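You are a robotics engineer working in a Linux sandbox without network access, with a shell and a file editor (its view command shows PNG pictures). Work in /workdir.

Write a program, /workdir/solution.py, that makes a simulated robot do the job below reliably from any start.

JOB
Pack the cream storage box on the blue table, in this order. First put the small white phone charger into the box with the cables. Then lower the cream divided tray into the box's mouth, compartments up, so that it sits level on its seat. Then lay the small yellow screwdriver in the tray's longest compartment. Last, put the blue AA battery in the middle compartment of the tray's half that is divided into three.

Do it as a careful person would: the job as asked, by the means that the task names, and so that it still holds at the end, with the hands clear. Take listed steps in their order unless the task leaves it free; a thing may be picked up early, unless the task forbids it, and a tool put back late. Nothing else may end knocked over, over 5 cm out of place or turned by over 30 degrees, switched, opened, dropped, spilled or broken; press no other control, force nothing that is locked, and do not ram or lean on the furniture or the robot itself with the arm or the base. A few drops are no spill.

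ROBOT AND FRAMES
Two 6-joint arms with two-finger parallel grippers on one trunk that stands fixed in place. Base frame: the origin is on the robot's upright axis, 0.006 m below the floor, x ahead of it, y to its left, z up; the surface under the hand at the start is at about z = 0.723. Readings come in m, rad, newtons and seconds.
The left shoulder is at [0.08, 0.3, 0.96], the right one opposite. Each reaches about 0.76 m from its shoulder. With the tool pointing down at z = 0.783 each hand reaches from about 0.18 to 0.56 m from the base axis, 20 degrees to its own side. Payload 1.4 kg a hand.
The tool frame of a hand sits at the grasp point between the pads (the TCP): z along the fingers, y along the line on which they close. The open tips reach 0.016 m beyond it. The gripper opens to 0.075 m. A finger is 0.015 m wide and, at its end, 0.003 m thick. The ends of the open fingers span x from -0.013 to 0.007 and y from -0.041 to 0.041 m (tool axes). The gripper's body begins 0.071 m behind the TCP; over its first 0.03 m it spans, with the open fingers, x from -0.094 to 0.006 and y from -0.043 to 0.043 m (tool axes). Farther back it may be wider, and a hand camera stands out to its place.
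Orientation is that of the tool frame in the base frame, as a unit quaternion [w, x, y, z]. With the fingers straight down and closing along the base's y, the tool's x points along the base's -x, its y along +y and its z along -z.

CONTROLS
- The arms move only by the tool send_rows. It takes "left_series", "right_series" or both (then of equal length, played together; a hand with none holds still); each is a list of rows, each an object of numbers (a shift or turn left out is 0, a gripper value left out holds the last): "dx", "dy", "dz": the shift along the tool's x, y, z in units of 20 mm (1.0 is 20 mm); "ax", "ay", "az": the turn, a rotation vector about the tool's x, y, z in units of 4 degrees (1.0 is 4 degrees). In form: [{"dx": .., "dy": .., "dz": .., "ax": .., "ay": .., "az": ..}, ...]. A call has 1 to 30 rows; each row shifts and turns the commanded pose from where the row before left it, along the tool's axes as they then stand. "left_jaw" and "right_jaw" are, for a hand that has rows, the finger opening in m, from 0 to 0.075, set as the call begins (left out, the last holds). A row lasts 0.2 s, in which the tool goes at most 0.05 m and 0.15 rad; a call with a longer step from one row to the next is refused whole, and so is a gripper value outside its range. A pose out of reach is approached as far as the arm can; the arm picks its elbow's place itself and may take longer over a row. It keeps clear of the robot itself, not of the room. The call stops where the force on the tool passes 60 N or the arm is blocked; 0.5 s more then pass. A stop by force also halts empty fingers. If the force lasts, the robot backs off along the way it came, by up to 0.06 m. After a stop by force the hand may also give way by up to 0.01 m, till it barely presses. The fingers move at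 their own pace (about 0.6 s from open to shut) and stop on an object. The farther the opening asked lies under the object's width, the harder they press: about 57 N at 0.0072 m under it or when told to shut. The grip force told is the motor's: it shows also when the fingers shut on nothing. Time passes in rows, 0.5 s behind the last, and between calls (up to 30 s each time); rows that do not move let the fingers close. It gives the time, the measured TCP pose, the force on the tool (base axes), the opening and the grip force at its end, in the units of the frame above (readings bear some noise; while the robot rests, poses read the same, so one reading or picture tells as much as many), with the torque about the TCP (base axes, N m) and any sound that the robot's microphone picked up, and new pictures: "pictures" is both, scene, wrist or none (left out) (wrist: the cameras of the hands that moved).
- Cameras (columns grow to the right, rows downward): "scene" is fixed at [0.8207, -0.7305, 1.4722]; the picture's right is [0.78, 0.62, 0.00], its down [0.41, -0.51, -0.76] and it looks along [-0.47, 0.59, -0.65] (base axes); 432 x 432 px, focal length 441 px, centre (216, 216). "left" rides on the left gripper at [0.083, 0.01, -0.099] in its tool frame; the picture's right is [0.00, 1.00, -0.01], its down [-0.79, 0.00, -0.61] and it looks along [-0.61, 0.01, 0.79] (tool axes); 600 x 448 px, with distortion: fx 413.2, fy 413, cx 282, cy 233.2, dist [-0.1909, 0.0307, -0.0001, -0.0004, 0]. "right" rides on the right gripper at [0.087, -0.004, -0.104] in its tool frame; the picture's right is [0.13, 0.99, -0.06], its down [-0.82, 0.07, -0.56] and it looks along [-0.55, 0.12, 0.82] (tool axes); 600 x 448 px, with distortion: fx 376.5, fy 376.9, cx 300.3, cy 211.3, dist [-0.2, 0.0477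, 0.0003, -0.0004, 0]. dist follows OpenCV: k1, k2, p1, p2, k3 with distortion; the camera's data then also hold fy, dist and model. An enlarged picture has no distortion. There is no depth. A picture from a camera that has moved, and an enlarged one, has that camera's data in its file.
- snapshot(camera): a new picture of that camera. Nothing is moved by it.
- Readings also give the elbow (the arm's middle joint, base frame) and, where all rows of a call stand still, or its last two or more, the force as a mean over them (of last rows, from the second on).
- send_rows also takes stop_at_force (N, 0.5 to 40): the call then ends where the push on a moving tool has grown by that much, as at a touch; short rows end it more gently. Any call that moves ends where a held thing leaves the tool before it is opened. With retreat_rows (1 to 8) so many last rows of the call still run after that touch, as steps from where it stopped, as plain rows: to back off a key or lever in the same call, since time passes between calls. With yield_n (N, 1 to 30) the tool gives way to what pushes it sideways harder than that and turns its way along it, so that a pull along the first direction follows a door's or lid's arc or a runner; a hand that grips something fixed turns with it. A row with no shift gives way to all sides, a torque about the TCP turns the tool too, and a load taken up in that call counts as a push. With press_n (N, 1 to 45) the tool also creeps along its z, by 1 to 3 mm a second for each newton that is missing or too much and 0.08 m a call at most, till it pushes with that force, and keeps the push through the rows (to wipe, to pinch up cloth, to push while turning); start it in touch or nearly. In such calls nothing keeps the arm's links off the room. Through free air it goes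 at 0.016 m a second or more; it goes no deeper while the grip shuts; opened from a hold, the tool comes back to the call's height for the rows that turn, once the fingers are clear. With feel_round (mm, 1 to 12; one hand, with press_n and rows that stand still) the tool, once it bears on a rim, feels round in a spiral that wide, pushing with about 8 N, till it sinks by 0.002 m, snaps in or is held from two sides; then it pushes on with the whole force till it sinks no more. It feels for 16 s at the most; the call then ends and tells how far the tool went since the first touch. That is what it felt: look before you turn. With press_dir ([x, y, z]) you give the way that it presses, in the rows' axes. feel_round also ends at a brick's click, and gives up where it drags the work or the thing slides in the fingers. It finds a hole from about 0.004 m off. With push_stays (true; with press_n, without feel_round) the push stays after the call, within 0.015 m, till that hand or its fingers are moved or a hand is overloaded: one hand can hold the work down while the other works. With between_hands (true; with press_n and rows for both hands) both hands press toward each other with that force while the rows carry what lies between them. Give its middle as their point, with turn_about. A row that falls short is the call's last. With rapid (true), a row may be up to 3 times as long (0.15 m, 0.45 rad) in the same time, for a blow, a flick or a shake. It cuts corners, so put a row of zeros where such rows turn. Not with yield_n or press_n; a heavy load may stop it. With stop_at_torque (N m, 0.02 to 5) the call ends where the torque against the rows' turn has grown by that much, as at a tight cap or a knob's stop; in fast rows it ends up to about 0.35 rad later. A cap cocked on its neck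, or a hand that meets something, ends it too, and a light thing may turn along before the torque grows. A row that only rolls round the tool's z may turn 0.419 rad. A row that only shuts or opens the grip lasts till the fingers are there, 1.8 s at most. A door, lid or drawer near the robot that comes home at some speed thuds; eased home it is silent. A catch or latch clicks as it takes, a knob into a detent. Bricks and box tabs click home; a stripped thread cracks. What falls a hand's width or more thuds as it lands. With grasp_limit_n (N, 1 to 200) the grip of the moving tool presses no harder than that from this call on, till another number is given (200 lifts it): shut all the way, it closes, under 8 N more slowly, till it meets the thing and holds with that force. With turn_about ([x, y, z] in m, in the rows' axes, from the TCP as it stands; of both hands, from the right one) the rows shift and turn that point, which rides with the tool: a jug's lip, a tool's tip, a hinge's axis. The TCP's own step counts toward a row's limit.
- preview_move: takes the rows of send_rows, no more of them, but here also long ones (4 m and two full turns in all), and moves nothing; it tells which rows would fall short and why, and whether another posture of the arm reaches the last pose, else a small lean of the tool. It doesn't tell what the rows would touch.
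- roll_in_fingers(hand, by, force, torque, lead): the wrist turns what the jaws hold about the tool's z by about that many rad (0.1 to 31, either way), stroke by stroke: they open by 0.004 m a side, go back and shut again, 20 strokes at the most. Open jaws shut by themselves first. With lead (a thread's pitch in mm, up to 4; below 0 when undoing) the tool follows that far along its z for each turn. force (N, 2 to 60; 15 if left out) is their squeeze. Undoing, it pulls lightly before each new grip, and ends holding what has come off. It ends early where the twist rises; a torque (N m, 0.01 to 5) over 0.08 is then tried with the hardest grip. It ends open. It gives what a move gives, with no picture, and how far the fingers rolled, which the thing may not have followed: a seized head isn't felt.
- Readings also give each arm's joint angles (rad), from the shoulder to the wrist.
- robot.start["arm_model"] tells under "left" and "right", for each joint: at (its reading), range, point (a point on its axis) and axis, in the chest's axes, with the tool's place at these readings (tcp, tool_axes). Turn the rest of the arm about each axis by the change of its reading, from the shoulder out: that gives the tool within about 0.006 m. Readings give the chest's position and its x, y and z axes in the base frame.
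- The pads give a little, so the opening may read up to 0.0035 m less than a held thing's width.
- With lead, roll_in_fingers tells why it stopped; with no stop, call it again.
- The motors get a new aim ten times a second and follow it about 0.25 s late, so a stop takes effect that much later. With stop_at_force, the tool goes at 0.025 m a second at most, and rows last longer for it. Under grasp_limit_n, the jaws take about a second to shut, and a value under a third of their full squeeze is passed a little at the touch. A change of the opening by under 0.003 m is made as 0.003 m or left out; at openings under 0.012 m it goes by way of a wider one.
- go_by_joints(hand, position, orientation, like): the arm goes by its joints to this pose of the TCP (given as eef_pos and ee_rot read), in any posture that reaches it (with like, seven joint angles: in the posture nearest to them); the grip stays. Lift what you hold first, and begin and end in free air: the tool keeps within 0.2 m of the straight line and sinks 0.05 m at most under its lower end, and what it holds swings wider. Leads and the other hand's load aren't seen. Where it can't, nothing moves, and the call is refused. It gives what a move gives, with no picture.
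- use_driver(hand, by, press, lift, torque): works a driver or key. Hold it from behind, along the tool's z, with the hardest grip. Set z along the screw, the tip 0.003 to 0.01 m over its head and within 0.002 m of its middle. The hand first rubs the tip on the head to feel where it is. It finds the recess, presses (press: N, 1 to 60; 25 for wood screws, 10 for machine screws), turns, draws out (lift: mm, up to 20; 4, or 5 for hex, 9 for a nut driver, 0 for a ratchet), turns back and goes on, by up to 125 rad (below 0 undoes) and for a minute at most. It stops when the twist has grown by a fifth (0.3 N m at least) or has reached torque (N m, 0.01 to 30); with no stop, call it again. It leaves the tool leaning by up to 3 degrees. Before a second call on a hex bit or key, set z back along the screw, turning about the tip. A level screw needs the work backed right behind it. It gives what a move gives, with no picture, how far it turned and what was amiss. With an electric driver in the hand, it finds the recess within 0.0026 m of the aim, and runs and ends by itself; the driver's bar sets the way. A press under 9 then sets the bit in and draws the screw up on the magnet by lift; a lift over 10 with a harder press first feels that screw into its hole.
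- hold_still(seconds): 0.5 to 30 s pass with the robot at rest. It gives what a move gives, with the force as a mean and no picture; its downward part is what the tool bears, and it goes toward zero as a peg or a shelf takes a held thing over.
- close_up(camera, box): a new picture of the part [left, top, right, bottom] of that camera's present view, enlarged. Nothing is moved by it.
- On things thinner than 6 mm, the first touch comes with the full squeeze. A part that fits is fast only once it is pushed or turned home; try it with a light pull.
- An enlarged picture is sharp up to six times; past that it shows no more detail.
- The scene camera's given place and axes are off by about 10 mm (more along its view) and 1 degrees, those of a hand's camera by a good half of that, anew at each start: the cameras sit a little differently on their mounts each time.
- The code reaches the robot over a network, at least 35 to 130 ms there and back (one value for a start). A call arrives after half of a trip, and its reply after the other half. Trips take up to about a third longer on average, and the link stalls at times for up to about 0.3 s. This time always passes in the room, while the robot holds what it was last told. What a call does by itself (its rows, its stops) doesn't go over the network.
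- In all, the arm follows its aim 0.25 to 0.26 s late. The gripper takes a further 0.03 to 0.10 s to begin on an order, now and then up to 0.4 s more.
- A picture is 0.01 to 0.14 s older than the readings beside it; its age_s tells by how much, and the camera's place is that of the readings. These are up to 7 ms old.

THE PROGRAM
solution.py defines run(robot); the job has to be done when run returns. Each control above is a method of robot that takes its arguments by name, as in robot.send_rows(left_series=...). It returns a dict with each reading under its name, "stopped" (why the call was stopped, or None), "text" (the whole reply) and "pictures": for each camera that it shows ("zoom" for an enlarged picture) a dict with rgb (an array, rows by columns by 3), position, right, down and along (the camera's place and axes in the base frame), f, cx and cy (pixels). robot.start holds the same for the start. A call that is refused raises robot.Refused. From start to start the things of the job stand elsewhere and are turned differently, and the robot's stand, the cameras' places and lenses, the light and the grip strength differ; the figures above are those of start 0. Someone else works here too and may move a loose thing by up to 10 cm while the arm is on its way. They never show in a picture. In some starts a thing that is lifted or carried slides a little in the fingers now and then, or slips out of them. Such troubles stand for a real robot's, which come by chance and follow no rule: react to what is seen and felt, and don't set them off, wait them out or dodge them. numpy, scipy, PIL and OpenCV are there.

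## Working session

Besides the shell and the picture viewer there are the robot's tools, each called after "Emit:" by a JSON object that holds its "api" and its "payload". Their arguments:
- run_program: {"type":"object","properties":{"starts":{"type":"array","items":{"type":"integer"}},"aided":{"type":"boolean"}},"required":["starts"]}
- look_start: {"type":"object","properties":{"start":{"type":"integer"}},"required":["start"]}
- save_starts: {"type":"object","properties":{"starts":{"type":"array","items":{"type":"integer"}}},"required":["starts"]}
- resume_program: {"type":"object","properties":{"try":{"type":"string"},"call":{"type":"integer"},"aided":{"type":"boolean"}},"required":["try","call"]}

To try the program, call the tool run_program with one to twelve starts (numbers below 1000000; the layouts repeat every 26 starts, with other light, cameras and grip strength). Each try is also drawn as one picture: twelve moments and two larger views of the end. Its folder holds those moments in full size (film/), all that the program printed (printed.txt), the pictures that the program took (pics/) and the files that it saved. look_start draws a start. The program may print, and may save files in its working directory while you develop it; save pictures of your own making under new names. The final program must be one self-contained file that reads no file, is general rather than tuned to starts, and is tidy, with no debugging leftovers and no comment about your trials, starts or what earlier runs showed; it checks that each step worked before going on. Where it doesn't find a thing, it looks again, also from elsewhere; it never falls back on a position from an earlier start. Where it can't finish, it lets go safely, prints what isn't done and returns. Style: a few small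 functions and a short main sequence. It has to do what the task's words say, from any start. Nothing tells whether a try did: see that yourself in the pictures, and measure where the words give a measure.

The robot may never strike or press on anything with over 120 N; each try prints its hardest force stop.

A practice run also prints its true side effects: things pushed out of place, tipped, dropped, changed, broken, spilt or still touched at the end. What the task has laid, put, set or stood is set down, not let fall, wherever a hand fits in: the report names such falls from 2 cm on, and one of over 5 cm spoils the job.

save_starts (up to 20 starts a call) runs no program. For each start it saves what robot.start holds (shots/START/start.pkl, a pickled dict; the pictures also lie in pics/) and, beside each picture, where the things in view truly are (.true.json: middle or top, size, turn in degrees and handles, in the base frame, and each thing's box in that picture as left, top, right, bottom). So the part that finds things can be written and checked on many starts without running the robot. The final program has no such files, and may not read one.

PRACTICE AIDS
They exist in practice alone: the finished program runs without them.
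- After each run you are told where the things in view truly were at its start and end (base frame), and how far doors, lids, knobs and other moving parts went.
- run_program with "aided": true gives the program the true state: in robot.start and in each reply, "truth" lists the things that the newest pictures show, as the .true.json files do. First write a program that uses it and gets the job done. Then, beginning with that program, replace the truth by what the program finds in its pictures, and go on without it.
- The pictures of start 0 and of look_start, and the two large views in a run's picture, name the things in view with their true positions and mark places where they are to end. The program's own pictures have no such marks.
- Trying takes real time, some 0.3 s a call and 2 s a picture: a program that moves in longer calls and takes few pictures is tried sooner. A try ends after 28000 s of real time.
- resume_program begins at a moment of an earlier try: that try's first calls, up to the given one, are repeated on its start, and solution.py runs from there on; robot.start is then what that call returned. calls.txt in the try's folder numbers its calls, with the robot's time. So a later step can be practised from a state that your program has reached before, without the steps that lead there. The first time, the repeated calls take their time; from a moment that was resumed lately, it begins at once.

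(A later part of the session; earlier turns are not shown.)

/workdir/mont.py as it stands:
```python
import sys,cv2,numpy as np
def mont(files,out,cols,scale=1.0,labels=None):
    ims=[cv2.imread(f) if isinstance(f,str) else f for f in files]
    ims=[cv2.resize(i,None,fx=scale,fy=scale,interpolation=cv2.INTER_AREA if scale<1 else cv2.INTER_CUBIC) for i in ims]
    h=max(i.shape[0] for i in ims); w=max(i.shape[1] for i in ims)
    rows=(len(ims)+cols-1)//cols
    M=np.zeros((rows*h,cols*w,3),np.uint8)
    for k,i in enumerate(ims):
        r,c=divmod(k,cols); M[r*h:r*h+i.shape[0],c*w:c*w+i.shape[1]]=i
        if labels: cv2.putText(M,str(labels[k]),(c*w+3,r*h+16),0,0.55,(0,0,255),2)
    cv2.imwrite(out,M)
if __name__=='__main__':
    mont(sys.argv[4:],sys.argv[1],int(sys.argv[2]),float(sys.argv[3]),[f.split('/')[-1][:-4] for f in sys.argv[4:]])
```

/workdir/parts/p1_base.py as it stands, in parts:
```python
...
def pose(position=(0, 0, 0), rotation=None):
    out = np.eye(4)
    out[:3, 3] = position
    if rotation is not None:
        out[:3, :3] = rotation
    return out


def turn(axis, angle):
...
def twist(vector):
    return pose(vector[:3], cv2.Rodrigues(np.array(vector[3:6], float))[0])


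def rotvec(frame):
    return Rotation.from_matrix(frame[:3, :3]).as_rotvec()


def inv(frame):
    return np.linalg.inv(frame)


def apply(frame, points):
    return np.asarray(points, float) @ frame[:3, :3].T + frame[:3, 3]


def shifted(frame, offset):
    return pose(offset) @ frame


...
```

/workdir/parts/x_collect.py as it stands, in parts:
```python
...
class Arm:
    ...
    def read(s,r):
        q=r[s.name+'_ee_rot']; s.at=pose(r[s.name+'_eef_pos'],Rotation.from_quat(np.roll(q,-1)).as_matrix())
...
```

Emit:
{"api": "run_program", "payload": {"starts": [0,1,4,10], "aided": true}}

```text
start 0: the program ran to its end; ended at 57 s after 35 calls; force stops 0; side effects: none; picture: runs/004_start0/film.png
truly, at the start (base frame, m): phone charger middle [0.343, -0.419, 0.733], turned -150.0 degrees; divided tray middle [0.505, 0.214, 0.742], turned 70.0 degrees; tray seat in the storage box's mouth top [0.463, -0.122, 0.841], turned 167.0 degrees; small screwdriver middle [0.493, -0.391, 0.728], turned 117.0 degrees; long tray compartment top [0.551, 0.231, 0.725], turned 70.0 degrees; aa battery middle [0.422, -0.507, 0.729], turned -40.0 degrees; middle tray compartment top [0.471, 0.234, 0.725], turned 70.0 degrees; blower cord middle [0.431, -0.196, 0.797]; hot air blower middle [0.445, -0.195, 0.784], turned 170.0 degrees; blower plug middle [0.414, -0.142, 0.787], turned -48.0 degrees; storage box middle [0.463, -0.122, 0.799], turned 167.0 degrees; modem middle [0.467, -0.157, 0.741], turned -103.0 degrees; coiled black cable middle [0.49, -0.115, 0.801]; coiled cable jack middle [0.524, -0.122, 0.802], turned -176.0 degrees; thin black cable middle [0.498, -0.1, 0.79]; first audio cable jack middle [0.497, -0.087, 0.8], turned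 106.0 degrees
truly, at the end (base frame, m): phone charger middle [0.343, -0.419, 0.733], turned -150.0 degrees; divided tray middle [0.456, 0.192, 0.742], turned 69.0 degrees; tray seat in the storage box's mouth top [0.463, -0.122, 0.841], turned 167.0 degrees; small screwdriver middle [0.493, -0.391, 0.728], turned 117.0 degrees; long tray compartment top [0.503, 0.208, 0.725], turned 69.0 degrees; aa battery middle [0.422, -0.507, 0.729], turned -40.0 degrees; middle tray compartment top [0.423, 0.213, 0.725], turned 69.0 degrees; wide paint brush middle [0.633, -0.419, 0.731], turned -96.0 degrees; blower cord middle [0.431, -0.196, 0.797]; hot air blower middle [0.445, -0.195, 0.784], turned 170.0 degrees; blower fan middle [0.507, -0.198, 0.779], turned to -0.0 degrees (shut 0.0, open 360.0); blower switch middle [0.419, -0.177, 0.787], slid to -0.0 (shut 0.0, open 0.009); blower plug middle [0.414, -0.142, 0.787], turned -48.0 degrees; modem middle [0.467, -0.157, 0.741], turned -103.0 degrees; foil-lined tote bag middle [0.798, -0.393, 0.807]; storage box middle [0.463, -0.122, 0.799], turned 167.0 degrees
truly, parts that move: blower switch slides from 0 (shut) to 9 (open) mm: -0 at the start, -0 to -0 on the way, -0 at the end; left lid latch turns from 0 (shut) to 100 (open) degrees: 0.2 at the start, 0.2 to 0.2 on the way, 0.2 at the end; lid carry handle turns from 0 (shut) to 180 (open) degrees: -0 at the start, -0 to -0 on the way, -0 at the end; blower fan turns from 0 (shut) to 360 (open) degrees: -0 at the start, -0 to -0 on the way, -0 at the end
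None [-2.  0. -5.] [0.  0.8 0. ] None []
left_s0 [ 3.  2. -1.] [ 0.2 -0.2  0.2] None []
None [-1. -1. -6.] [ 0.1  0.7 -0.1] None []
right_s0 [ 4.  0. -0.] [-0.1 -0.3 -0.2] None []
left_s1 [-3.  0.  1.] [ 0.2 -0.1  0.1] None []
unreach left_s2 [-0.53392744  0.14934036  0.95680105  1.57701746 -0.11320752  0.22503073]
None [ 3.  1. -1.] [-0.1 -0.1  0.3] None []
right_s1 [-3. -1.  1.] [-0.2 -0.1 -0. ] None []
unreach right_s2 [ 0.53392744  0.14934036  0.95680105  1.57701746  0.11320752 -0.22503073]
None [ 3. -3.  0.] [-0.6 -0.1 -0.2] None []
left_t0 [-2.  0.  5.] [-0.4 -0.2 -0.2] None []
left_t1 [2. 2. 6.] [-0.4 -0.8  0. ] None []
left_t2 [3. 1. 6.] [-0.4 -0.7 -0.1] None []
left_t3 [-1.  2. -5.] [-0.2  0.9  0.7] None []
left_t4 [-0. -1. -7.] [0.5 0.8 0.1] None []
left_t5 [ 0. -2. -3.] [-0.4  0.2 -0.4] None []
None [ 2.  2. -2.] [0.2 0.1 0.6] None []
left_b0 [-0.  2.  5.] [-0.1  0.   0.8] None []
left_b1 [ 2. -0.  7.] [-0.5 -0.5  0.2] None []
left_b2 [2. 0. 5.] [-0.5 -0.2 -0.2] None []
left_b3 [-0. -1.  4.] [-0.1 -0.5  0.4] None []
None [ 4. -3.  1.] [-0.2 -0.3 -0.7] None []
None [ 2.  1. -0.] [ 0.2 -0.1  0.1] None []
None [-4. -1. -1.] [0.5 0.3 0.2] None []
right_b0 [-4. -4.  2.] [-0.3  0.1 -0.5] None []
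right_b1 [-0. -0.  7.] [ 0.3 -0.6 -0.2] None []
right_b2 [1. 2. 3.] [ 0.7 -0.8  0.5] None []
right_b3 [ 0. -1.  1.] [ 0.  -0.3 -0.2] None []
None [3. 2. 0.] [ 0.3 -0.3  0.8] None []
None [ 3. -2.  0.] [-0.4 -0.2 -0.4] None []
right_h_charger [1. 0. 4.] [ 0.2 -0.5  0.2] None []
right_h_screwdriver [ 0. -1.  6.] [ 0.1 -0.8 -0.1] None []
right_h_battery [ 2.  1. -0.] [ 0.1 -0.1 -0. ] None []

start 1: the program ran to its end; ended at 57 s after 35 calls; force stops 0; side effects: none; picture: runs/004_start1/film.png
truly, at the start (base frame, m): phone charger middle [0.361, -0.278, 0.724], turned -51.0 degrees; divided tray middle [0.474, 0.267, 0.732], turned -20.0 degrees; tray seat in the storage box's mouth top [0.445, -0.036, 0.83], turned 162.0 degrees; small screwdriver middle [0.482, -0.371, 0.719], turned -148.0 degrees; long tray compartment top [0.49, 0.221, 0.716], turned -20.0 degrees; aa battery middle [0.617, -0.318, 0.72], turned -86.0 degrees; middle tray compartment top [0.494, 0.3, 0.716], turned -20.0 degrees; storage box middle [0.445, -0.036, 0.789], turned 162.0 degrees; coiled black cable middle [0.472, -0.031, 0.791]; laptop power adapter middle [0.432, 0.02, 0.789], turned 72.0 degrees; coiled cable jack middle [0.504, -0.041, 0.791], turned 180.0 degrees; black audio cable middle [0.5, 0.036, 0.782]; grey cable middle [0.507, 0.031, 0.775]; thin black cable middle [0.48, -0.018, 0.78]; coiled cable USB plug middle [0.531, 0.027, 0.783], turned -3.0 degrees; router power adapter middle [0.439, 0.006, 0.761], turned -107.0 degrees
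truly, at the end (base frame, m): phone charger middle [0.361, -0.278, 0.724], turned -51.0 degrees; divided tray middle [0.474, 0.267, 0.732], turned -20.0 degrees; tray seat in the storage box's mouth top [0.445, -0.036, 0.83], turned 162.0 degrees; small screwdriver middle [0.482, -0.371, 0.719], turned -148.0 degrees; aa battery middle [0.617, -0.318, 0.72], turned -86.0 degrees; wide paint brush middle [0.679, -0.284, 0.72], turned -92.0 degrees; foil-lined tote bag middle [0.84, -0.246, 0.797]; blower fan middle [0.482, -0.113, 0.769], turned to -0.0 degrees (shut 0.0, open 360.0); hot air blower middle [0.421, -0.106, 0.774], turned 167.0 degrees; blower cord middle [0.407, -0.106, 0.788]; coiled cable jack middle [0.504, -0.041, 0.791], turned 180.0 degrees; power cord middle [0.709, -0.08, 0.718]; coiled black cable middle [0.472, -0.031, 0.791]; blower switch middle [0.396, -0.087, 0.777], slid to -0.0 (shut 0.0, open 0.009); storage box middle [0.445, -0.036, 0.789], turned 162.0 degrees; power cord connector middle [0.778, -0.08, 0.718], turned 174.0 degrees
truly, parts that move: lid carry handle turns from 0 (shut) to 180 (open) degrees: -0 at the start, -0 to -0 on the way, -0 at the end; blower switch slides from 0 (shut) to 9 (open) mm: -0 at the start, -0 to -0 on the way, -0 at the end; blower fan turns from 0 (shut) to 360 (open) degrees: -0 at the start, -0 to -0 on the way, -0 at the end
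None [-3. -0. -7.] [ 0.1  0.8 -0.1] None []
left_s0 [1. 0. 0.] [ 0.5 -0.1 -0. ] None []
None [ 1.  0. -5.] [-0.1  0.8 -0. ] None []
right_s0 [ 4.  1. -1.] [-0.2 -0.3  0. ] None []
left_s1 [-1.  2.  1.] [ 0.3 -0.4  0.4] None []
unreach left_s2 [-0.53392744  0.14934036  0.95680105  1.57701746 -0.11320752  0.22503073]
None [ 2. -1.  0.] [0.4 0.1 0.2] None []
right_s1 [-2. -0.  2.] [-0.2 -0.1 -0. ] None []
unreach right_s2 [ 0.53392744  0.14934036  0.95680105  1.57701746  0.11320752 -0.22503073]
None [ 5. -3.  1.] [-0.6 -0.4 -0. ] None []
left_t0 [ 2. -1.  4.] [-0.4 -0.6  0.1] None []
left_t1 [ 3.  2. -4.] [ 0.   0.8 -0. ] None []
left_t2 [5. 1. 3.] [-0.1 -0.7 -0. ] None []
left_t3 [-1.  1. -5.] [0.3 0.8 0.6] None []
left_t4 [-2.  1. -7.] [0.3 1.  0.4] None []
left_t5 [-1. -1. -1.] [ 0.1  0.5 -0.4] None []
None [1. 0. 0.] [-0.2  0.1  0.5] None []
left_b0 [1. 4. 4.] [ 0.  -0.4  0.6] None []
left_b1 [1. 1. 4.] [-0.5 -0.7  0.2] None []
left_b2 [1. 1. 2.] [-0.2  0.  -0.2] None []
left_b3 [-2.  0. -4.] [0.6 0.  0.1] None []
None [ 2. -4. -2.] [-0.   0.1 -0.5] None []
None [-1.  2. -0.] [0.2 0.1 0.2] None []
None [-2.  1.  0.] [0.4 0.1 0.3] None []
right_b0 [-3. -4.  2.] [-0.1 -0.  -0.6] None []
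right_b1 [ 0. -1.  5.] [ 0.3 -0.7 -0.1] None []
right_b2 [0. 3. 1.] [ 0.7 -0.3  0.7] None []
right_b3 [-0. -3. -1.] [-0.5  0.3 -0.4] None []
None [2. 3. 0.] [ 0.5 -0.5  0.6] None []
None [ 4. -2.  0.] [-0.2 -0.   0.1] None []
right_h_charger [ 1. -1.  4.] [ 0.5 -0.4  0.2] None []
right_h_screwdriver [-0.  1.  3.] [-0.1 -0.3 -0.1] None []
right_h_battery [-4.  1.  3.] [ 0.   0.5 -0. ] None []

start 4: the program ran to its end; ended at 59 s after 34 calls; force stops 0; side effects: none; picture: runs/004_start4/film.png
truly, at the start (base frame, m): phone charger middle [0.359, -0.193, 0.702], turned 68.0 degrees; divided tray middle [0.411, 0.285, 0.71], turned -2.0 degrees; tray seat in the storage box's mouth top [0.41, -0.001, 0.806], turned 2.0 degrees; small screwdriver middle [0.504, -0.38, 0.697], turned -35.0 degrees; long tray compartment top [0.44, 0.247, 0.695], turned -2.0 degrees; aa battery middle [0.492, -0.277, 0.698], turned 127.0 degrees; middle tray compartment top [0.42, 0.321, 0.695], turned -2.0 degrees; black audio cable middle [0.382, -0.086, 0.759]; coiled cable USB plug middle [0.35, -0.088, 0.76], turned -164.0 degrees; grey cable USB plug middle [0.402, -0.079, 0.763], turned -85.0 degrees; grey cable middle [0.374, -0.083, 0.752]; thin cable USB plug middle [0.382, -0.073, 0.757], turned -149.0 degrees; laptop power adapter middle [0.439, -0.049, 0.766], turned -89.0 degrees; first audio cable jack middle [0.387, -0.042, 0.766], turned -59.0 degrees; thin cable jack middle [0.415, -0.048, 0.757], turned -172.0 degrees; thin black cable middle [0.383, -0.03, 0.757]
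truly, at the end (base frame, m): phone charger middle [0.359, -0.193, 0.702], turned 68.0 degrees; divided tray middle [0.411, 0.285, 0.71], turned -2.0 degrees; tray seat in the storage box's mouth top [0.41, -0.001, 0.806], turned 2.0 degrees; small screwdriver middle [0.504, -0.38, 0.697], turned -35.0 degrees; long tray compartment top [0.44, 0.247, 0.695], turned -2.0 degrees; aa battery middle [0.492, -0.277, 0.698], turned 127.0 degrees; middle tray compartment top [0.42, 0.321, 0.695], turned -2.0 degrees; grey cable USB plug middle [0.402, -0.079, 0.763], turned -85.0 degrees; black audio cable middle [0.382, -0.086, 0.759]; wide paint brush middle [0.652, -0.235, 0.7], turned -87.0 degrees; laptop power adapter middle [0.439, -0.049, 0.766], turned -89.0 degrees; grey cable middle [0.374, -0.083, 0.752]; thin cable USB plug middle [0.382, -0.073, 0.757], turned -149.0 degrees; coiled cable USB plug middle [0.35, -0.088, 0.76], turned -164.0 degrees; thin cable jack middle [0.415, -0.048, 0.757], turned -172.0 degrees; first audio cable jack middle [0.387, -0.042, 0.766], turned -59.0 degrees
truly, parts that move: lid carry handle turns from 0 (shut) to 180 (open) degrees: -0 at the start, -0 to -0 on the way, -0 at the end; right lid latch turns from 0 (shut) to 100 (open) degrees: 86.8 at the start, 86.8 to 86.8 on the way, 86.8 at the end; left lid latch turns from 0 (shut) to 100 (open) degrees: 0 at the start, 0 to 0 on the way, 0 at the end; blower switch slides from 0 (shut) to 8 (open) mm: -0 at the start, -0 to -0 on the way, -0 at the end
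left_s0 [ 1.  0. -1.] [0.2 0.4 0.4] None []
None [-2. -0. -6.] [-0.1  0.9 -0. ] None []
right_s0 [ 4. -1.  0.] [-0.7  0.1 -0. ] None []
left_s1 [-4.  2.  1.] [ 0.4 -0.1 -0.1] None []
unreach left_s2 [-0.53392744  0.14934036  0.95680105  1.57701746 -0.11320752  0.22503073]
None [ 4.  3. -1.] [ 0.4 -0.2  0.4] None []
right_s1 [-1. -2.  2.] [-0.2 -0.3 -0.1] None []
unreach right_s2 [ 0.53392744  0.14934036  0.95680105  1.57701746  0.11320752 -0.22503073]
None [ 3. -1.  2.] [-0.8 -0.3 -0.3] None []
left_t0 [-3.  0.  3.] [-0.3  0.2 -0.2] None []
left_t1 [ 0. -0. -4.] [-0.3  0.6 -0.1] None []
left_t2 [ 1. -1.  5.] [-0.5 -0.4 -0.1] None []
left_t3 [-2.  1. -3.] [-0.   0.7  0.7] None []
left_t4 [-3. -0. -6.] [0.  1.  0.6] None []
left_t5 [-2.  1. -3.] [-0.1  0.5 -0.5] None []
None [ 2. -1. -4.] [-0.3  0.4  0.5] None []
left_b0 [-3.  3.  4.] [0.2 0.2 0.3] None []
left_b1 [1. 0. 7.] [-0.5 -1.   0.2] None []
left_b2 [-0. -2. -1.] [-0.1  0.2 -0.6] None []
left_b3 [ 1.  1. -1.] [ 0.1 -0.3  0.4] None []
None [ 3. -2. -0.] [-0.3 -0.4 -0.3] None []
None [3. 3. 0.] [ 0.1 -0.   0.3] None []
None [-3.  1. -0.] [0.  0.2 0.6] None []
right_b0 [-0. -0.  1.] [ 0.1 -0.4 -0.5] None []
right_b1 [-1.  0.  6.] [ 0.5 -0.7 -0.1] None []
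right_b2 [-2.  1. -5.] [-0.4  0.5  0.6] None []
right_b3 [ 1. -3. -2.] [-0.7  0.1 -0.5] None []
None [ 2.  2. -1.] [ 0.2 -0.2  0.7] None []
None [ 2. -2.  0.] [-0.4  0.  -0.1] None []
right_h_charger [0. 0. 4.] [ 0.6 -0.4  0.1] None []
right_h_screwdriver [ 1. -1.  3.] [-0.4 -0.5  0.1] None []
right_h_battery [1. 1. 2.] [ 0.  -0.5  0.3] None []

start 10: the program ran to its end; ended at 58 s after 35 calls; force stops 0; side effects: none; picture: runs/004_start10/film.png
truly, at the start (base frame, m): phone charger middle [0.386, -0.326, 0.786], turned -18.0 degrees; divided tray middle [0.479, 0.352, 0.795], turned 93.0 degrees; tray seat in the storage box's mouth top [0.453, -0.003, 0.902], turned 160.0 degrees; small screwdriver middle [0.48, -0.452, 0.781], turned 74.0 degrees; long tray compartment top [0.518, 0.388, 0.778], turned 93.0 degrees; aa battery middle [0.37, -0.222, 0.783], turned 132.0 degrees; middle tray compartment top [0.437, 0.358, 0.778], turned 93.0 degrees; blower cord middle [0.409, -0.078, 0.854]; hot air blower middle [0.425, -0.078, 0.841], turned 165.0 degrees; laptop power adapter middle [0.441, 0.059, 0.857], turned 70.0 degrees; blower plug middle [0.398, -0.018, 0.844], turned -54.0 degrees; storage box middle [0.453, -0.003, 0.857], turned 160.0 degrees; wide paint brush middle [0.688, -0.322, 0.783], turned -91.0 degrees; coiled black cable middle [0.482, 0.002, 0.859]; storage box lid middle [0.734, 0.272, 0.801], turned -92.0 degrees; left lid latch middle [0.738, 0.423, 0.787], turned to 0.2 degrees (shut 0.0, open 100.0)
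truly, at the end (base frame, m): phone charger middle [0.386, -0.326, 0.786], turned -18.0 degrees; divided tray middle [0.479, 0.352, 0.795], turned 93.0 degrees; tray seat in the storage box's mouth top [0.453, -0.003, 0.902], turned 160.0 degrees; small screwdriver middle [0.48, -0.452, 0.781], turned 74.0 degrees; long tray compartment top [0.518, 0.388, 0.778], turned 93.0 degrees; aa battery middle [0.37, -0.222, 0.783], turned 132.0 degrees; blower cord middle [0.409, -0.078, 0.854]; hot air blower middle [0.425, -0.078, 0.841], turned 165.0 degrees; blower switch middle [0.399, -0.055, 0.844], slid to -0.0 (shut 0.0, open 0.009); blower fan middle [0.49, -0.088, 0.835], turned to 0.0 degrees (shut 0.0, open 360.0); blower plug middle [0.398, -0.018, 0.844], turned -54.0 degrees; storage box middle [0.453, -0.003, 0.857], turned 160.0 degrees; modem middle [0.452, -0.04, 0.795], turned -110.0 degrees; coiled black cable middle [0.482, 0.002, 0.859]; coiled cable jack middle [0.517, -0.01, 0.859], turned 178.0 degrees; thin black cable middle [0.493, 0.017, 0.847]
truly, parts that move: left lid latch turns from 0 (shut) to 100 (open) degrees: 0.2 at the start, 0.2 to 0.2 on the way, 0.2 at the end; lid carry handle turns from 0 (shut) to 180 (open) degrees: -0 at the start, -0 to -0 on the way, -0 at the end; blower switch slides from 0 (shut) to 9 (open) mm: -0 at the start, -0 to -0 on the way, -0 at the end; blower fan turns from 0 (shut) to 360 (open) degrees: 0 at the start, 0 to 0 on the way, 0 at the end
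None [-1. -0. -5.] [ 0.   0.9 -0. ] None []
left_s0 [ 5. -0.  0.] [ 0.1 -0.2  0.1] None []
None [ 0.  1. -7.] [ 0.1  0.9 -0. ] None []
right_s0 [ 1.  1. -3.] [-0.2 -0.2 -0.2] None []
left_s1 [1. 2. 2.] [ 0.2 -0.3  0.3] None []
unreach left_s2 [-0.53392744  0.14934036  0.95680105  1.57701746 -0.11320752  0.22503073]
None [4. 0. 0.] [ 0.4  0.3 -0.1] None []
right_s1 [-4. -1.  1.] [-0.2 -0.1 -0.1] None []
unreach right_s2 [ 0.53392744  0.14934036  0.95680105  1.57701746  0.11320752 -0.22503073]
None [ 2. -1. -2.] [-0.1 -0.2  0. ] None []
left_t0 [0. 2. 3.] [-0.1 -0.6 -0.1] None []
left_t1 [ 1. -1.  3.] [ 0.2 -0.2  0. ] None []
left_t2 [ 1. -1.  7.] [ 0.  -0.8 -0.1] None []
left_t3 [-2.  2. -5.] [0.  0.9 0.6] None []
left_t4 [-0. -0. -9.] [ 0.4  1.  -0.1] None []
left_t5 [-0.  0. -2.] [-0.4  0.4 -0.2] None []
None [3. 2. 0.] [ 0.1 -0.2  0.5] None []
left_b0 [-3.  0.  2.] [0.  0.1 0.5] None []
left_b1 [-1. -1.  2.] [-0.2 -0.2  0.1] None []
left_b2 [ 1.  1. -5.] [ 0.6  0.9 -0.2] None []
left_b3 [-1. -1. -1.] [0.1 0.1 0.1] None []
None [ 1. -1.  1.] [-0.1 -0.  -0.6] None []
None [-0. -1. -1.] [0.5 0.  0.3] None []
None [-5.  0.  0.] [0.2 0.1 0. ] None []
right_b0 [-3.  0.  1.] [ 0.  -0.1 -0.6] None []
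right_b1 [-3.  0.  4.] [ 0.4 -0.8 -0.1] None []
right_b2 [ 3.  1. -4.] [0.1 0.5 0.1] None []
right_b3 [-1.  1. -6.] [-0.6  0.2 -0.1] None []
None [3. 4. 1.] [ 0.1 -0.5  0.5] None []
None [ 2. -2. -2.] [-0.1 -0.1 -0.3] None []
right_h_charger [-0. -0.  3.] [ 0.3 -0.  -0.1] None []
right_h_screwdriver [-2.  3.  5.] [0.2 0.  0.2] None []
right_h_battery [ 4. -1. -2.] [0.1 0.1 0.1] None []
```

```bash
cd /workdir
python3 -c "
import pickle
from mont import *
L=pickle.load(open('runs/004_start0/log.pkl','rb'))
print([(t,r.get('time_s'),x['centre'][:2]) for t,r in L for x in r['truth'] if x['name']=='divided tray'][:12])
L=pickle.load(open('runs/004_start10/log.pkl','rb'))
S=[(t,r) for t,r in L if t in 'left_s0 right_s0 left_s1 right_s1 scene z_box z_tray z_small left_t0 left_t5 left_b0 left_b2 right_b0 right_b1 right_h_charger right_h_battery'.split()]
mont([list(r['pictures'].values())[0]['rgb'][...,::-1].copy() for t,r in S],'v/a.png',4,.72,[t for t,r in S])
"
```

```text
[('start', 0.0, [0.505, 0.214]), ('left_s0', 2.3, [0.505, 0.214]), ('right_s0', 4.7, [0.505, 0.214]), ('left_s1', 6.0, [0.505, 0.214]), ('right_s1', 9.2, [0.505, 0.214]), ('scene', None, [0.505, 0.214]), ('z_box', None, [0.505, 0.214]), ('z_tray', None, [0.505, 0.214]), ('z_small', None, [0.505, 0.214]), ('left_t0', 14.2, [0.505, 0.214]), ('left_t1', 15.3, [0.505, 0.214]), ('left_t2', 16.5, [0.462, 0.195])]
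```

View /workdir/v/a.png

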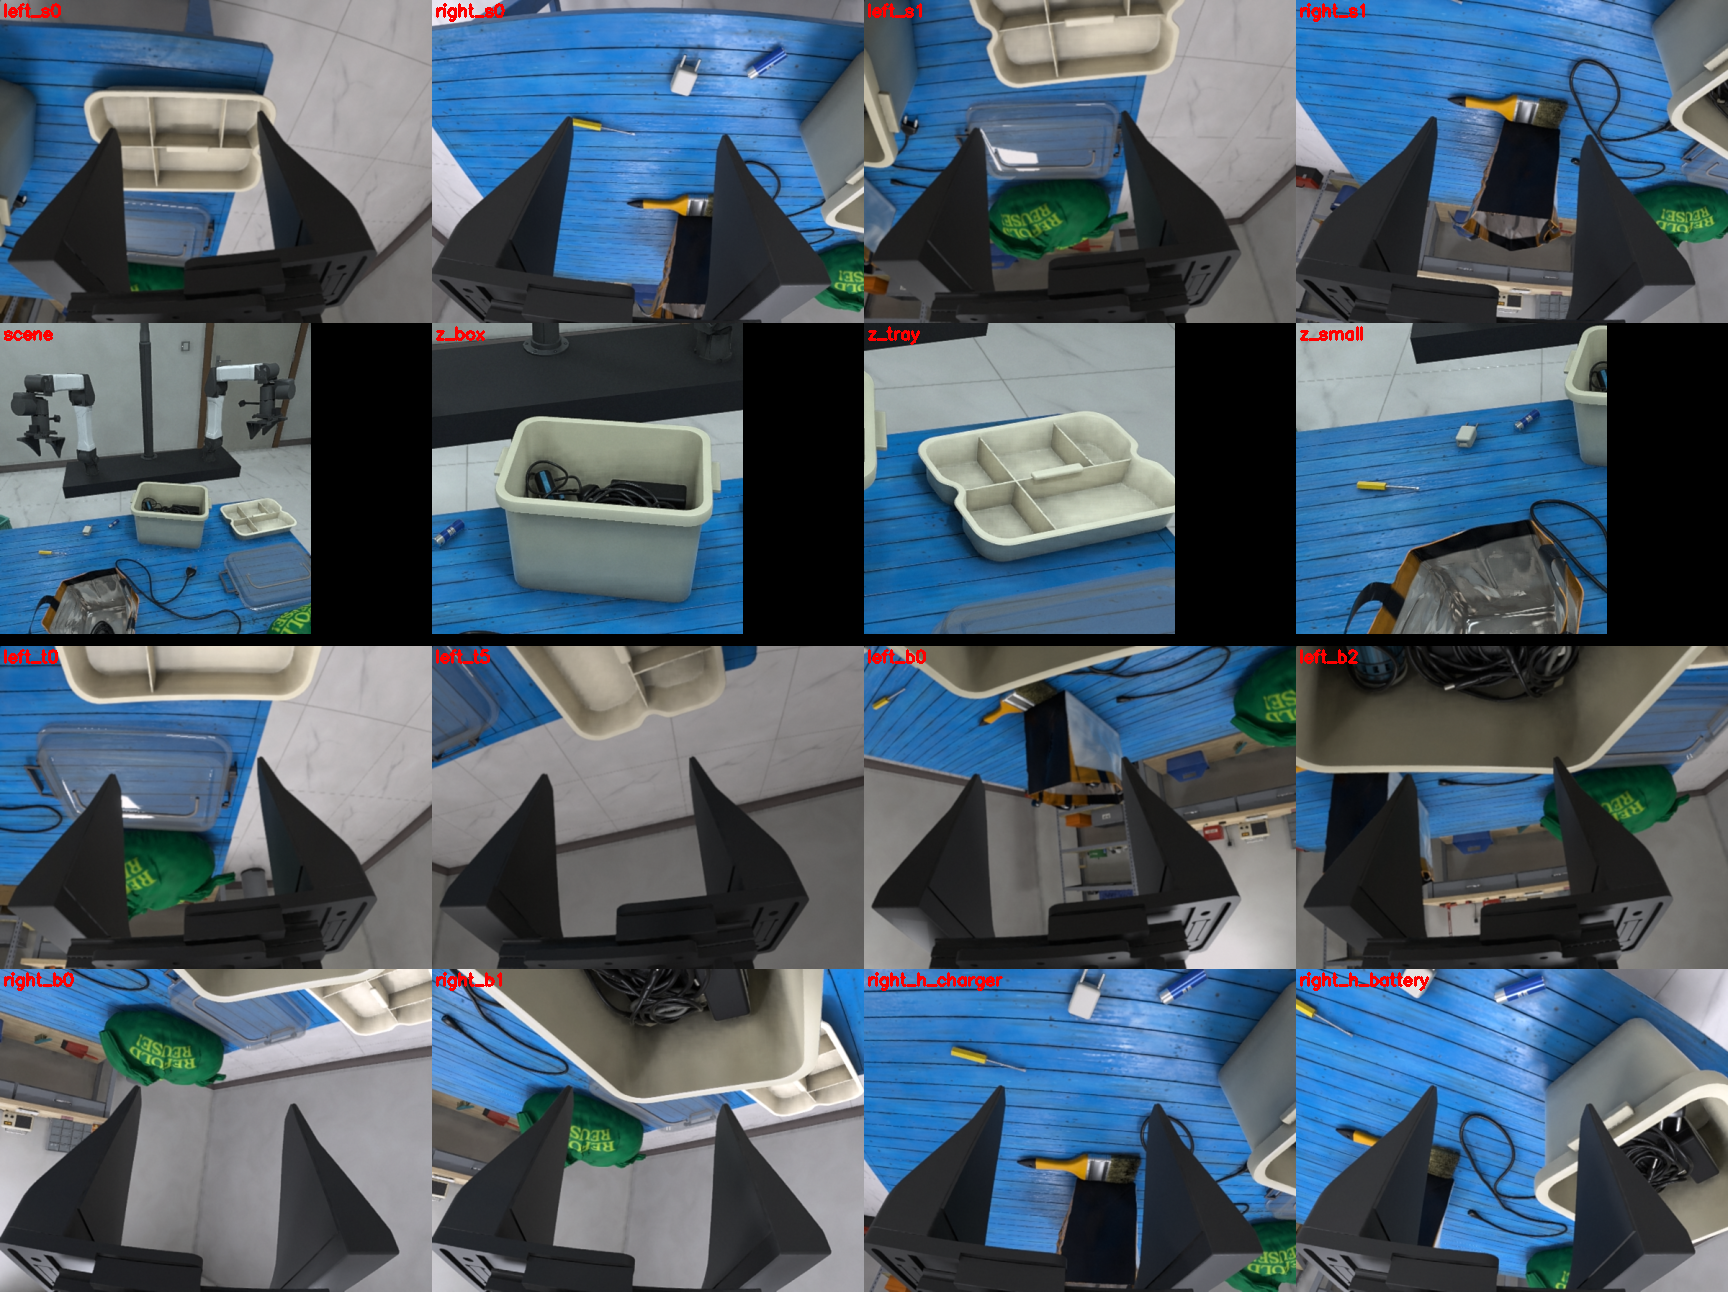

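```bash
cd /workdir
cat > parts/p3_view.py <<'E'

# ---------------------------------------------------------------- cameras

class View:
    """A picture with its camera; frame takes camera coordinates to the base frame."""

    def __init__(self, picture):
        axes = np.column_stack([picture["right"], picture["down"], picture["along"]])
        self.frame = pose(picture["position"], Rotation.from_matrix(axes).as_matrix())
        self.rgb = np.asarray(picture["rgb"], np.float32)
        self.focal = np.array([picture["f"], picture.get("fy", picture["f"])])
        self.centre = np.array([picture["cx"], picture["cy"]]) - 0.5
        self.k1, self.k2 = picture.get("dist", (0, 0))[:2]
        self.usable = np.ones(self.rgb.shape[:2], np.float32)
        self.tone = np.log(cv2.GaussianBlur(self.rgb @ np.float32([0.9, 0.5, -0.4]), (0, 0), 0.7).clip(0) + 25)

    @property
    def eye(self):
        return self.frame[:3, 3]

    def project(self, points):
        local = apply(inv(self.frame), points)
        flat = local[..., :2] / np.maximum(local[..., 2:], 1e-3)
        r2 = np.minimum((flat ** 2).sum(-1, keepdims=True), 2.0)
        return flat * (1 + self.k1 * r2 + self.k2 * r2 ** 2) * self.focal + self.centre

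    def rays(self, pixels):
        flat = bent = (np.asarray(pixels, float) - self.centre) / self.focal
        for _ in range(12):
            r2 = (flat ** 2).sum(-1, keepdims=True)
            flat = bent / (1 + self.k1 * r2 + self.k2 * r2 ** 2)
        return np.concatenate([flat, np.ones_like(flat[..., :1])], -1) @ self.frame[:3, :3].T

    def on_level(self, pixels, height):
        rays = self.rays(pixels)
        return self.eye + rays * (height - self.eye[2]) / rays[..., 2:]


def sample(image, pixels):
    pixels = np.clip(pixels, -1e4, 1e4).astype(np.float32)
    return cv2.remap(image, pixels if pixels.ndim == 3 else pixels[None], None, cv2.INTER_LINEAR)


def level_grid(frame, half_x, half_y, step):
    """Points of a frame's xy plane; columns run along x, rows along y."""
    x, y = np.meshgrid(np.arange(-half_x, half_x, step), np.arange(-half_y, half_y, step))
    return apply(frame, np.dstack([x, y, np.zeros_like(x)]))

E
cat > parts/p4_model.py <<'E'

# ---------------------------------------------------------------- box and tray, found by their edges

def edges_of(outline, height, closed=True, spacing=0.005):
    """Rows of (point, direction to the bright side) along an outline whose bright side is on its left."""
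    line = np.array(list(outline) + list(outline[:closed]), float)
    run = np.r_[0, np.cumsum(np.linalg.norm(np.diff(line, axis=0), axis=1))]
    marks = np.arange(spacing / 2, run[-1], spacing)
    here, ahead = (np.c_[np.interp(m, run, line[:, 0]), np.interp(m, run, line[:, 1])] for m in (marks, marks + 1e-5))
    left = (ahead - here)[:, ::-1] * [-1, 1] / 1e-5
    return np.c_[here, np.full(len(here), height), left, np.zeros(len(here))]


def rounded(half_x, half_y, radius, notch=0.0):
    """A rounded rectangle, anticlockwise, with a notch in the middle of each short side."""
    arc = np.linspace(0, np.pi / 2, 9)
    dip = np.linspace(0, 0.022, 8)
    quarter = np.r_[np.c_[half_x - notch * np.cos(dip / 0.022 * np.pi / 2) ** 2, dip],
                    np.c_[half_x - radius + radius * np.cos(arc), half_y - radius + radius * np.sin(arc)]]
    half = np.r_[quarter, (quarter * [-1, 1])[:0:-1]]
    return np.r_[half, -half]


def strip(x0, y0, x1, y1):
    return [(x0, y0), (x1, y0), (x1, y1), (x0, y1)]


BOX_EDGES = np.r_[edges_of(rounded(0.132, 0.096, 0.034), 0), edges_of(rounded(0.120, 0.084, 0.024)[::-1], 0)]
TRAY_EDGES = np.r_[edges_of(rounded(0.125, 0.090, 0.030, 0.011), 0),
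                   edges_of(rounded(0.118, 0.083, 0.024, 0.011)[::-1], 0)]


def find_edges(view, model, frame, scale, reach):
    """For each model point: the picture's nearest clear edge, its normal, its clarity, and whether it is in view."""
    points = apply(frame, model[:, :3] * scale)
    inward = model[:, 3:6] @ frame[:3, :3].T
    pixels = view.project(points)
    along = view.project(points + 1e-3 * np.cross(inward, frame[:3, 2])) - pixels
    normals = along[:, ::-1] * [1, -1] / (np.linalg.norm(along, axis=1, keepdims=True) + 1e-9)
    span = np.maximum(reach * view.focal[0] / np.linalg.norm(points - view.eye, axis=1), 1.5)[:, None]
    steps = np.arange(-np.ceil(span.max()) - 2, np.ceil(span.max()) + 2.1, 0.5)
    lines = pixels[:, None] + normals[:, None] * steps[:, None]
    usable = ndimage.minimum_filter1d(sample(view.usable, lines), 5) > 0.99
    slope = ndimage.gaussian_filter1d(sample(view.tone, lines), 1.2, order=1) * 2 * usable
    peaks = (slope >= ndimage.maximum_filter1d(slope, 5)) & (np.abs(steps) <= span)
    merit = np.tanh(slope / 0.05) * peaks * (1 - 0.5 * (steps / span) ** 2)
    rows, best = np.arange(len(model)), merit.argmax(1).clip(1, len(steps) - 2)
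    low, mid, high = (slope[rows, best + k] for k in (-1, 0, 1))
    offset = steps[best] + np.clip(0.25 * (high - low) / np.maximum(2 * mid - low - high, 1e-6), -0.5, 0.5)
    clarity = np.clip((mid - 0.008) / 0.025, 0, 1) * (merit[rows, best] > 0)
    return pixels + normals * offset[:, None], normals, clarity, usable[:, len(steps) // 2]


def fit_edges(view, model, frame, scale, reaches=(0.012, 0.008, 0.005, 0.003, 0.002), level=False):
    """Moves a model onto the picture's edges: its frame, the share of it that matches and the share in view."""
    stiffness = np.array([20, 20, 20, 1e4 if level else 8, 1e4 if level else 8, 2])
    for reach in reaches:
        found, normals, clarity, _ = find_edges(view, model, frame, scale, reach)
        width = max(0.3 * reach * view.focal[0] / np.linalg.norm(frame[:3, 3] - view.eye), 0.6)

        def misses(step):
            return ((view.project(apply(frame @ twist(step), model[:, :3] * scale)) - found) * normals).sum(1)

        step, start = np.zeros(6), misses(np.zeros(6))
        slopes = np.column_stack([(misses(1e-4 * unit) - start) / 1e-4 for unit in np.eye(6)])
        for spread in (3, 2, 1.5, 1, 1, 1):
            weighted = slopes.T * clarity / (1 + ((start + slopes @ step) / (width * spread)) ** 2) ** 2
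            step = np.linalg.solve(weighted @ slopes + np.diag((stiffness * width) ** 2), -weighted @ start)
        frame = frame @ twist(step)
    _, _, clarity, seen = find_edges(view, model, frame, scale, 0.001)
    return frame, clarity[seen].sum() / max(seen.sum(), 1), seen.mean()

E
cat > dev.py <<'E'
import glob,pickle,json,time,sys
for _f in sorted(glob.glob('/workdir/parts/p*.py')): exec(compile(open(_f).read(),_f,'exec'))
from mont import mont
np.set_printoptions(precision=4,suppress=True,linewidth=170)
SEAT="tray seat in the storage box's mouth"
def truth_frames(T):
    tr=T['divided tray']; s=tr['size'][0]/.25
    tray=pose(np.array(tr['centre'])+[0,0,.02*s])@turn('z',np.radians(tr['yaw']))
    box=pose(np.array(T[SEAT]['top'])+[0,0,.036*s])@turn('z',np.radians(T[SEAT]['yaw']+90))
    return tray,box,s
def draw(view,items,im=None,k=1):
    if im is None: im=cv2.resize(view.rgb.astype(np.uint8)[...,::-1].copy(),None,fx=k,fy=k,interpolation=cv2.INTER_CUBIC)
    for pts,col in items:
        for p in view.project(pts):
            if np.abs(p).max()<5000: cv2.circle(im,(int(round((p[0]+.5)*k-.5)),int(round((p[1]+.5)*k-.5))),1,col,-1)
    return im
def shot(s):
    T={}
    for c in ['scene','left','right']:
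        for t in json.load(open(f'/workdir/shots/{s}/pics/000_{c}.true.json'))['things']: T[t['name']]=t
    return pickle.load(open(f'/workdir/shots/{s}/start.pkl','rb')),T
def multi(v,M,F,s,r=.02,n=3):
    c=[fit_edges(v,M,shifted(F,[x,y,0]),s,(.016,.012,.008,.005,.003,.002,.002)) for x in np.linspace(-r,r,n) for y in np.linspace(-r,r,n)]
    return max(c,key=lambda a:a[1]*a[2]**.3)
E
cat > t2.py <<'E'
from dev import *
ims=[]
for st,tags in ((1,['left_t1','z_tray','z_box']),(4,['z_tray','left_t2','z_box'])):
    L=pickle.load(open(f'runs/004_start{st}/log.pkl','rb')); T={}
    for tag,r in L:
        T.update({t['name']:t for t in r['truth']})
        if tag not in tags: continue
        tray,box,s=truth_frames(T); v=View(list(r['pictures'].values())[0])
        M,F=(BOX_EDGES,box) if 'box' in tag else (TRAY_EDGES,tray)
        G,q,seen=multi(v,M,F,s)
        print(st,tag,round(q,2),round(seen,2),(G[:3,3]-F[:3,3])*1000,np.degrees(rotvec(G@inv(F))))
        g=level_grid(G,.15*s,.11*s,.0005*s)
        im=sample(v.rgb,v.project(g)).astype(np.uint8)[...,::-1].copy()
        for p in M[:,:2]: cv2.circle(im,(int(round((p[0]+.15)/.0005)),int(round((p[1]+.11)/.0005))),1,(0,0,255),-1)
        ims.append(im)
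mont(ims,'v/a.png',3)
E
python3 t2.py
```

```text
1 z_box 0.39 1.0 [-57.9637 -28.922   34.8565] [-4.7139 -0.7741  0.0436]
1 z_tray 0.54 1.0 [-33.7072 -34.4078  14.8385] [-2.3304 -0.2838  0.3991]
1 left_t1 0.89 0.64 [ 14.3001   6.7932 -10.7634] [ 3.2148 -3.4801 -2.4475]
4 z_box 0.98 1.0 [ -9.5012 -24.8372   3.8389] [-1.3267 -0.2329  0.673 ]
4 z_tray 0.62 1.0 [-10.8023 -29.3999  -1.1837] [-0.9566 -0.084   0.8594]
4 left_t2 0.72 0.69 [-6.2523  2.0953  2.6255] [-0.7259  2.4345 -2.4441]
```

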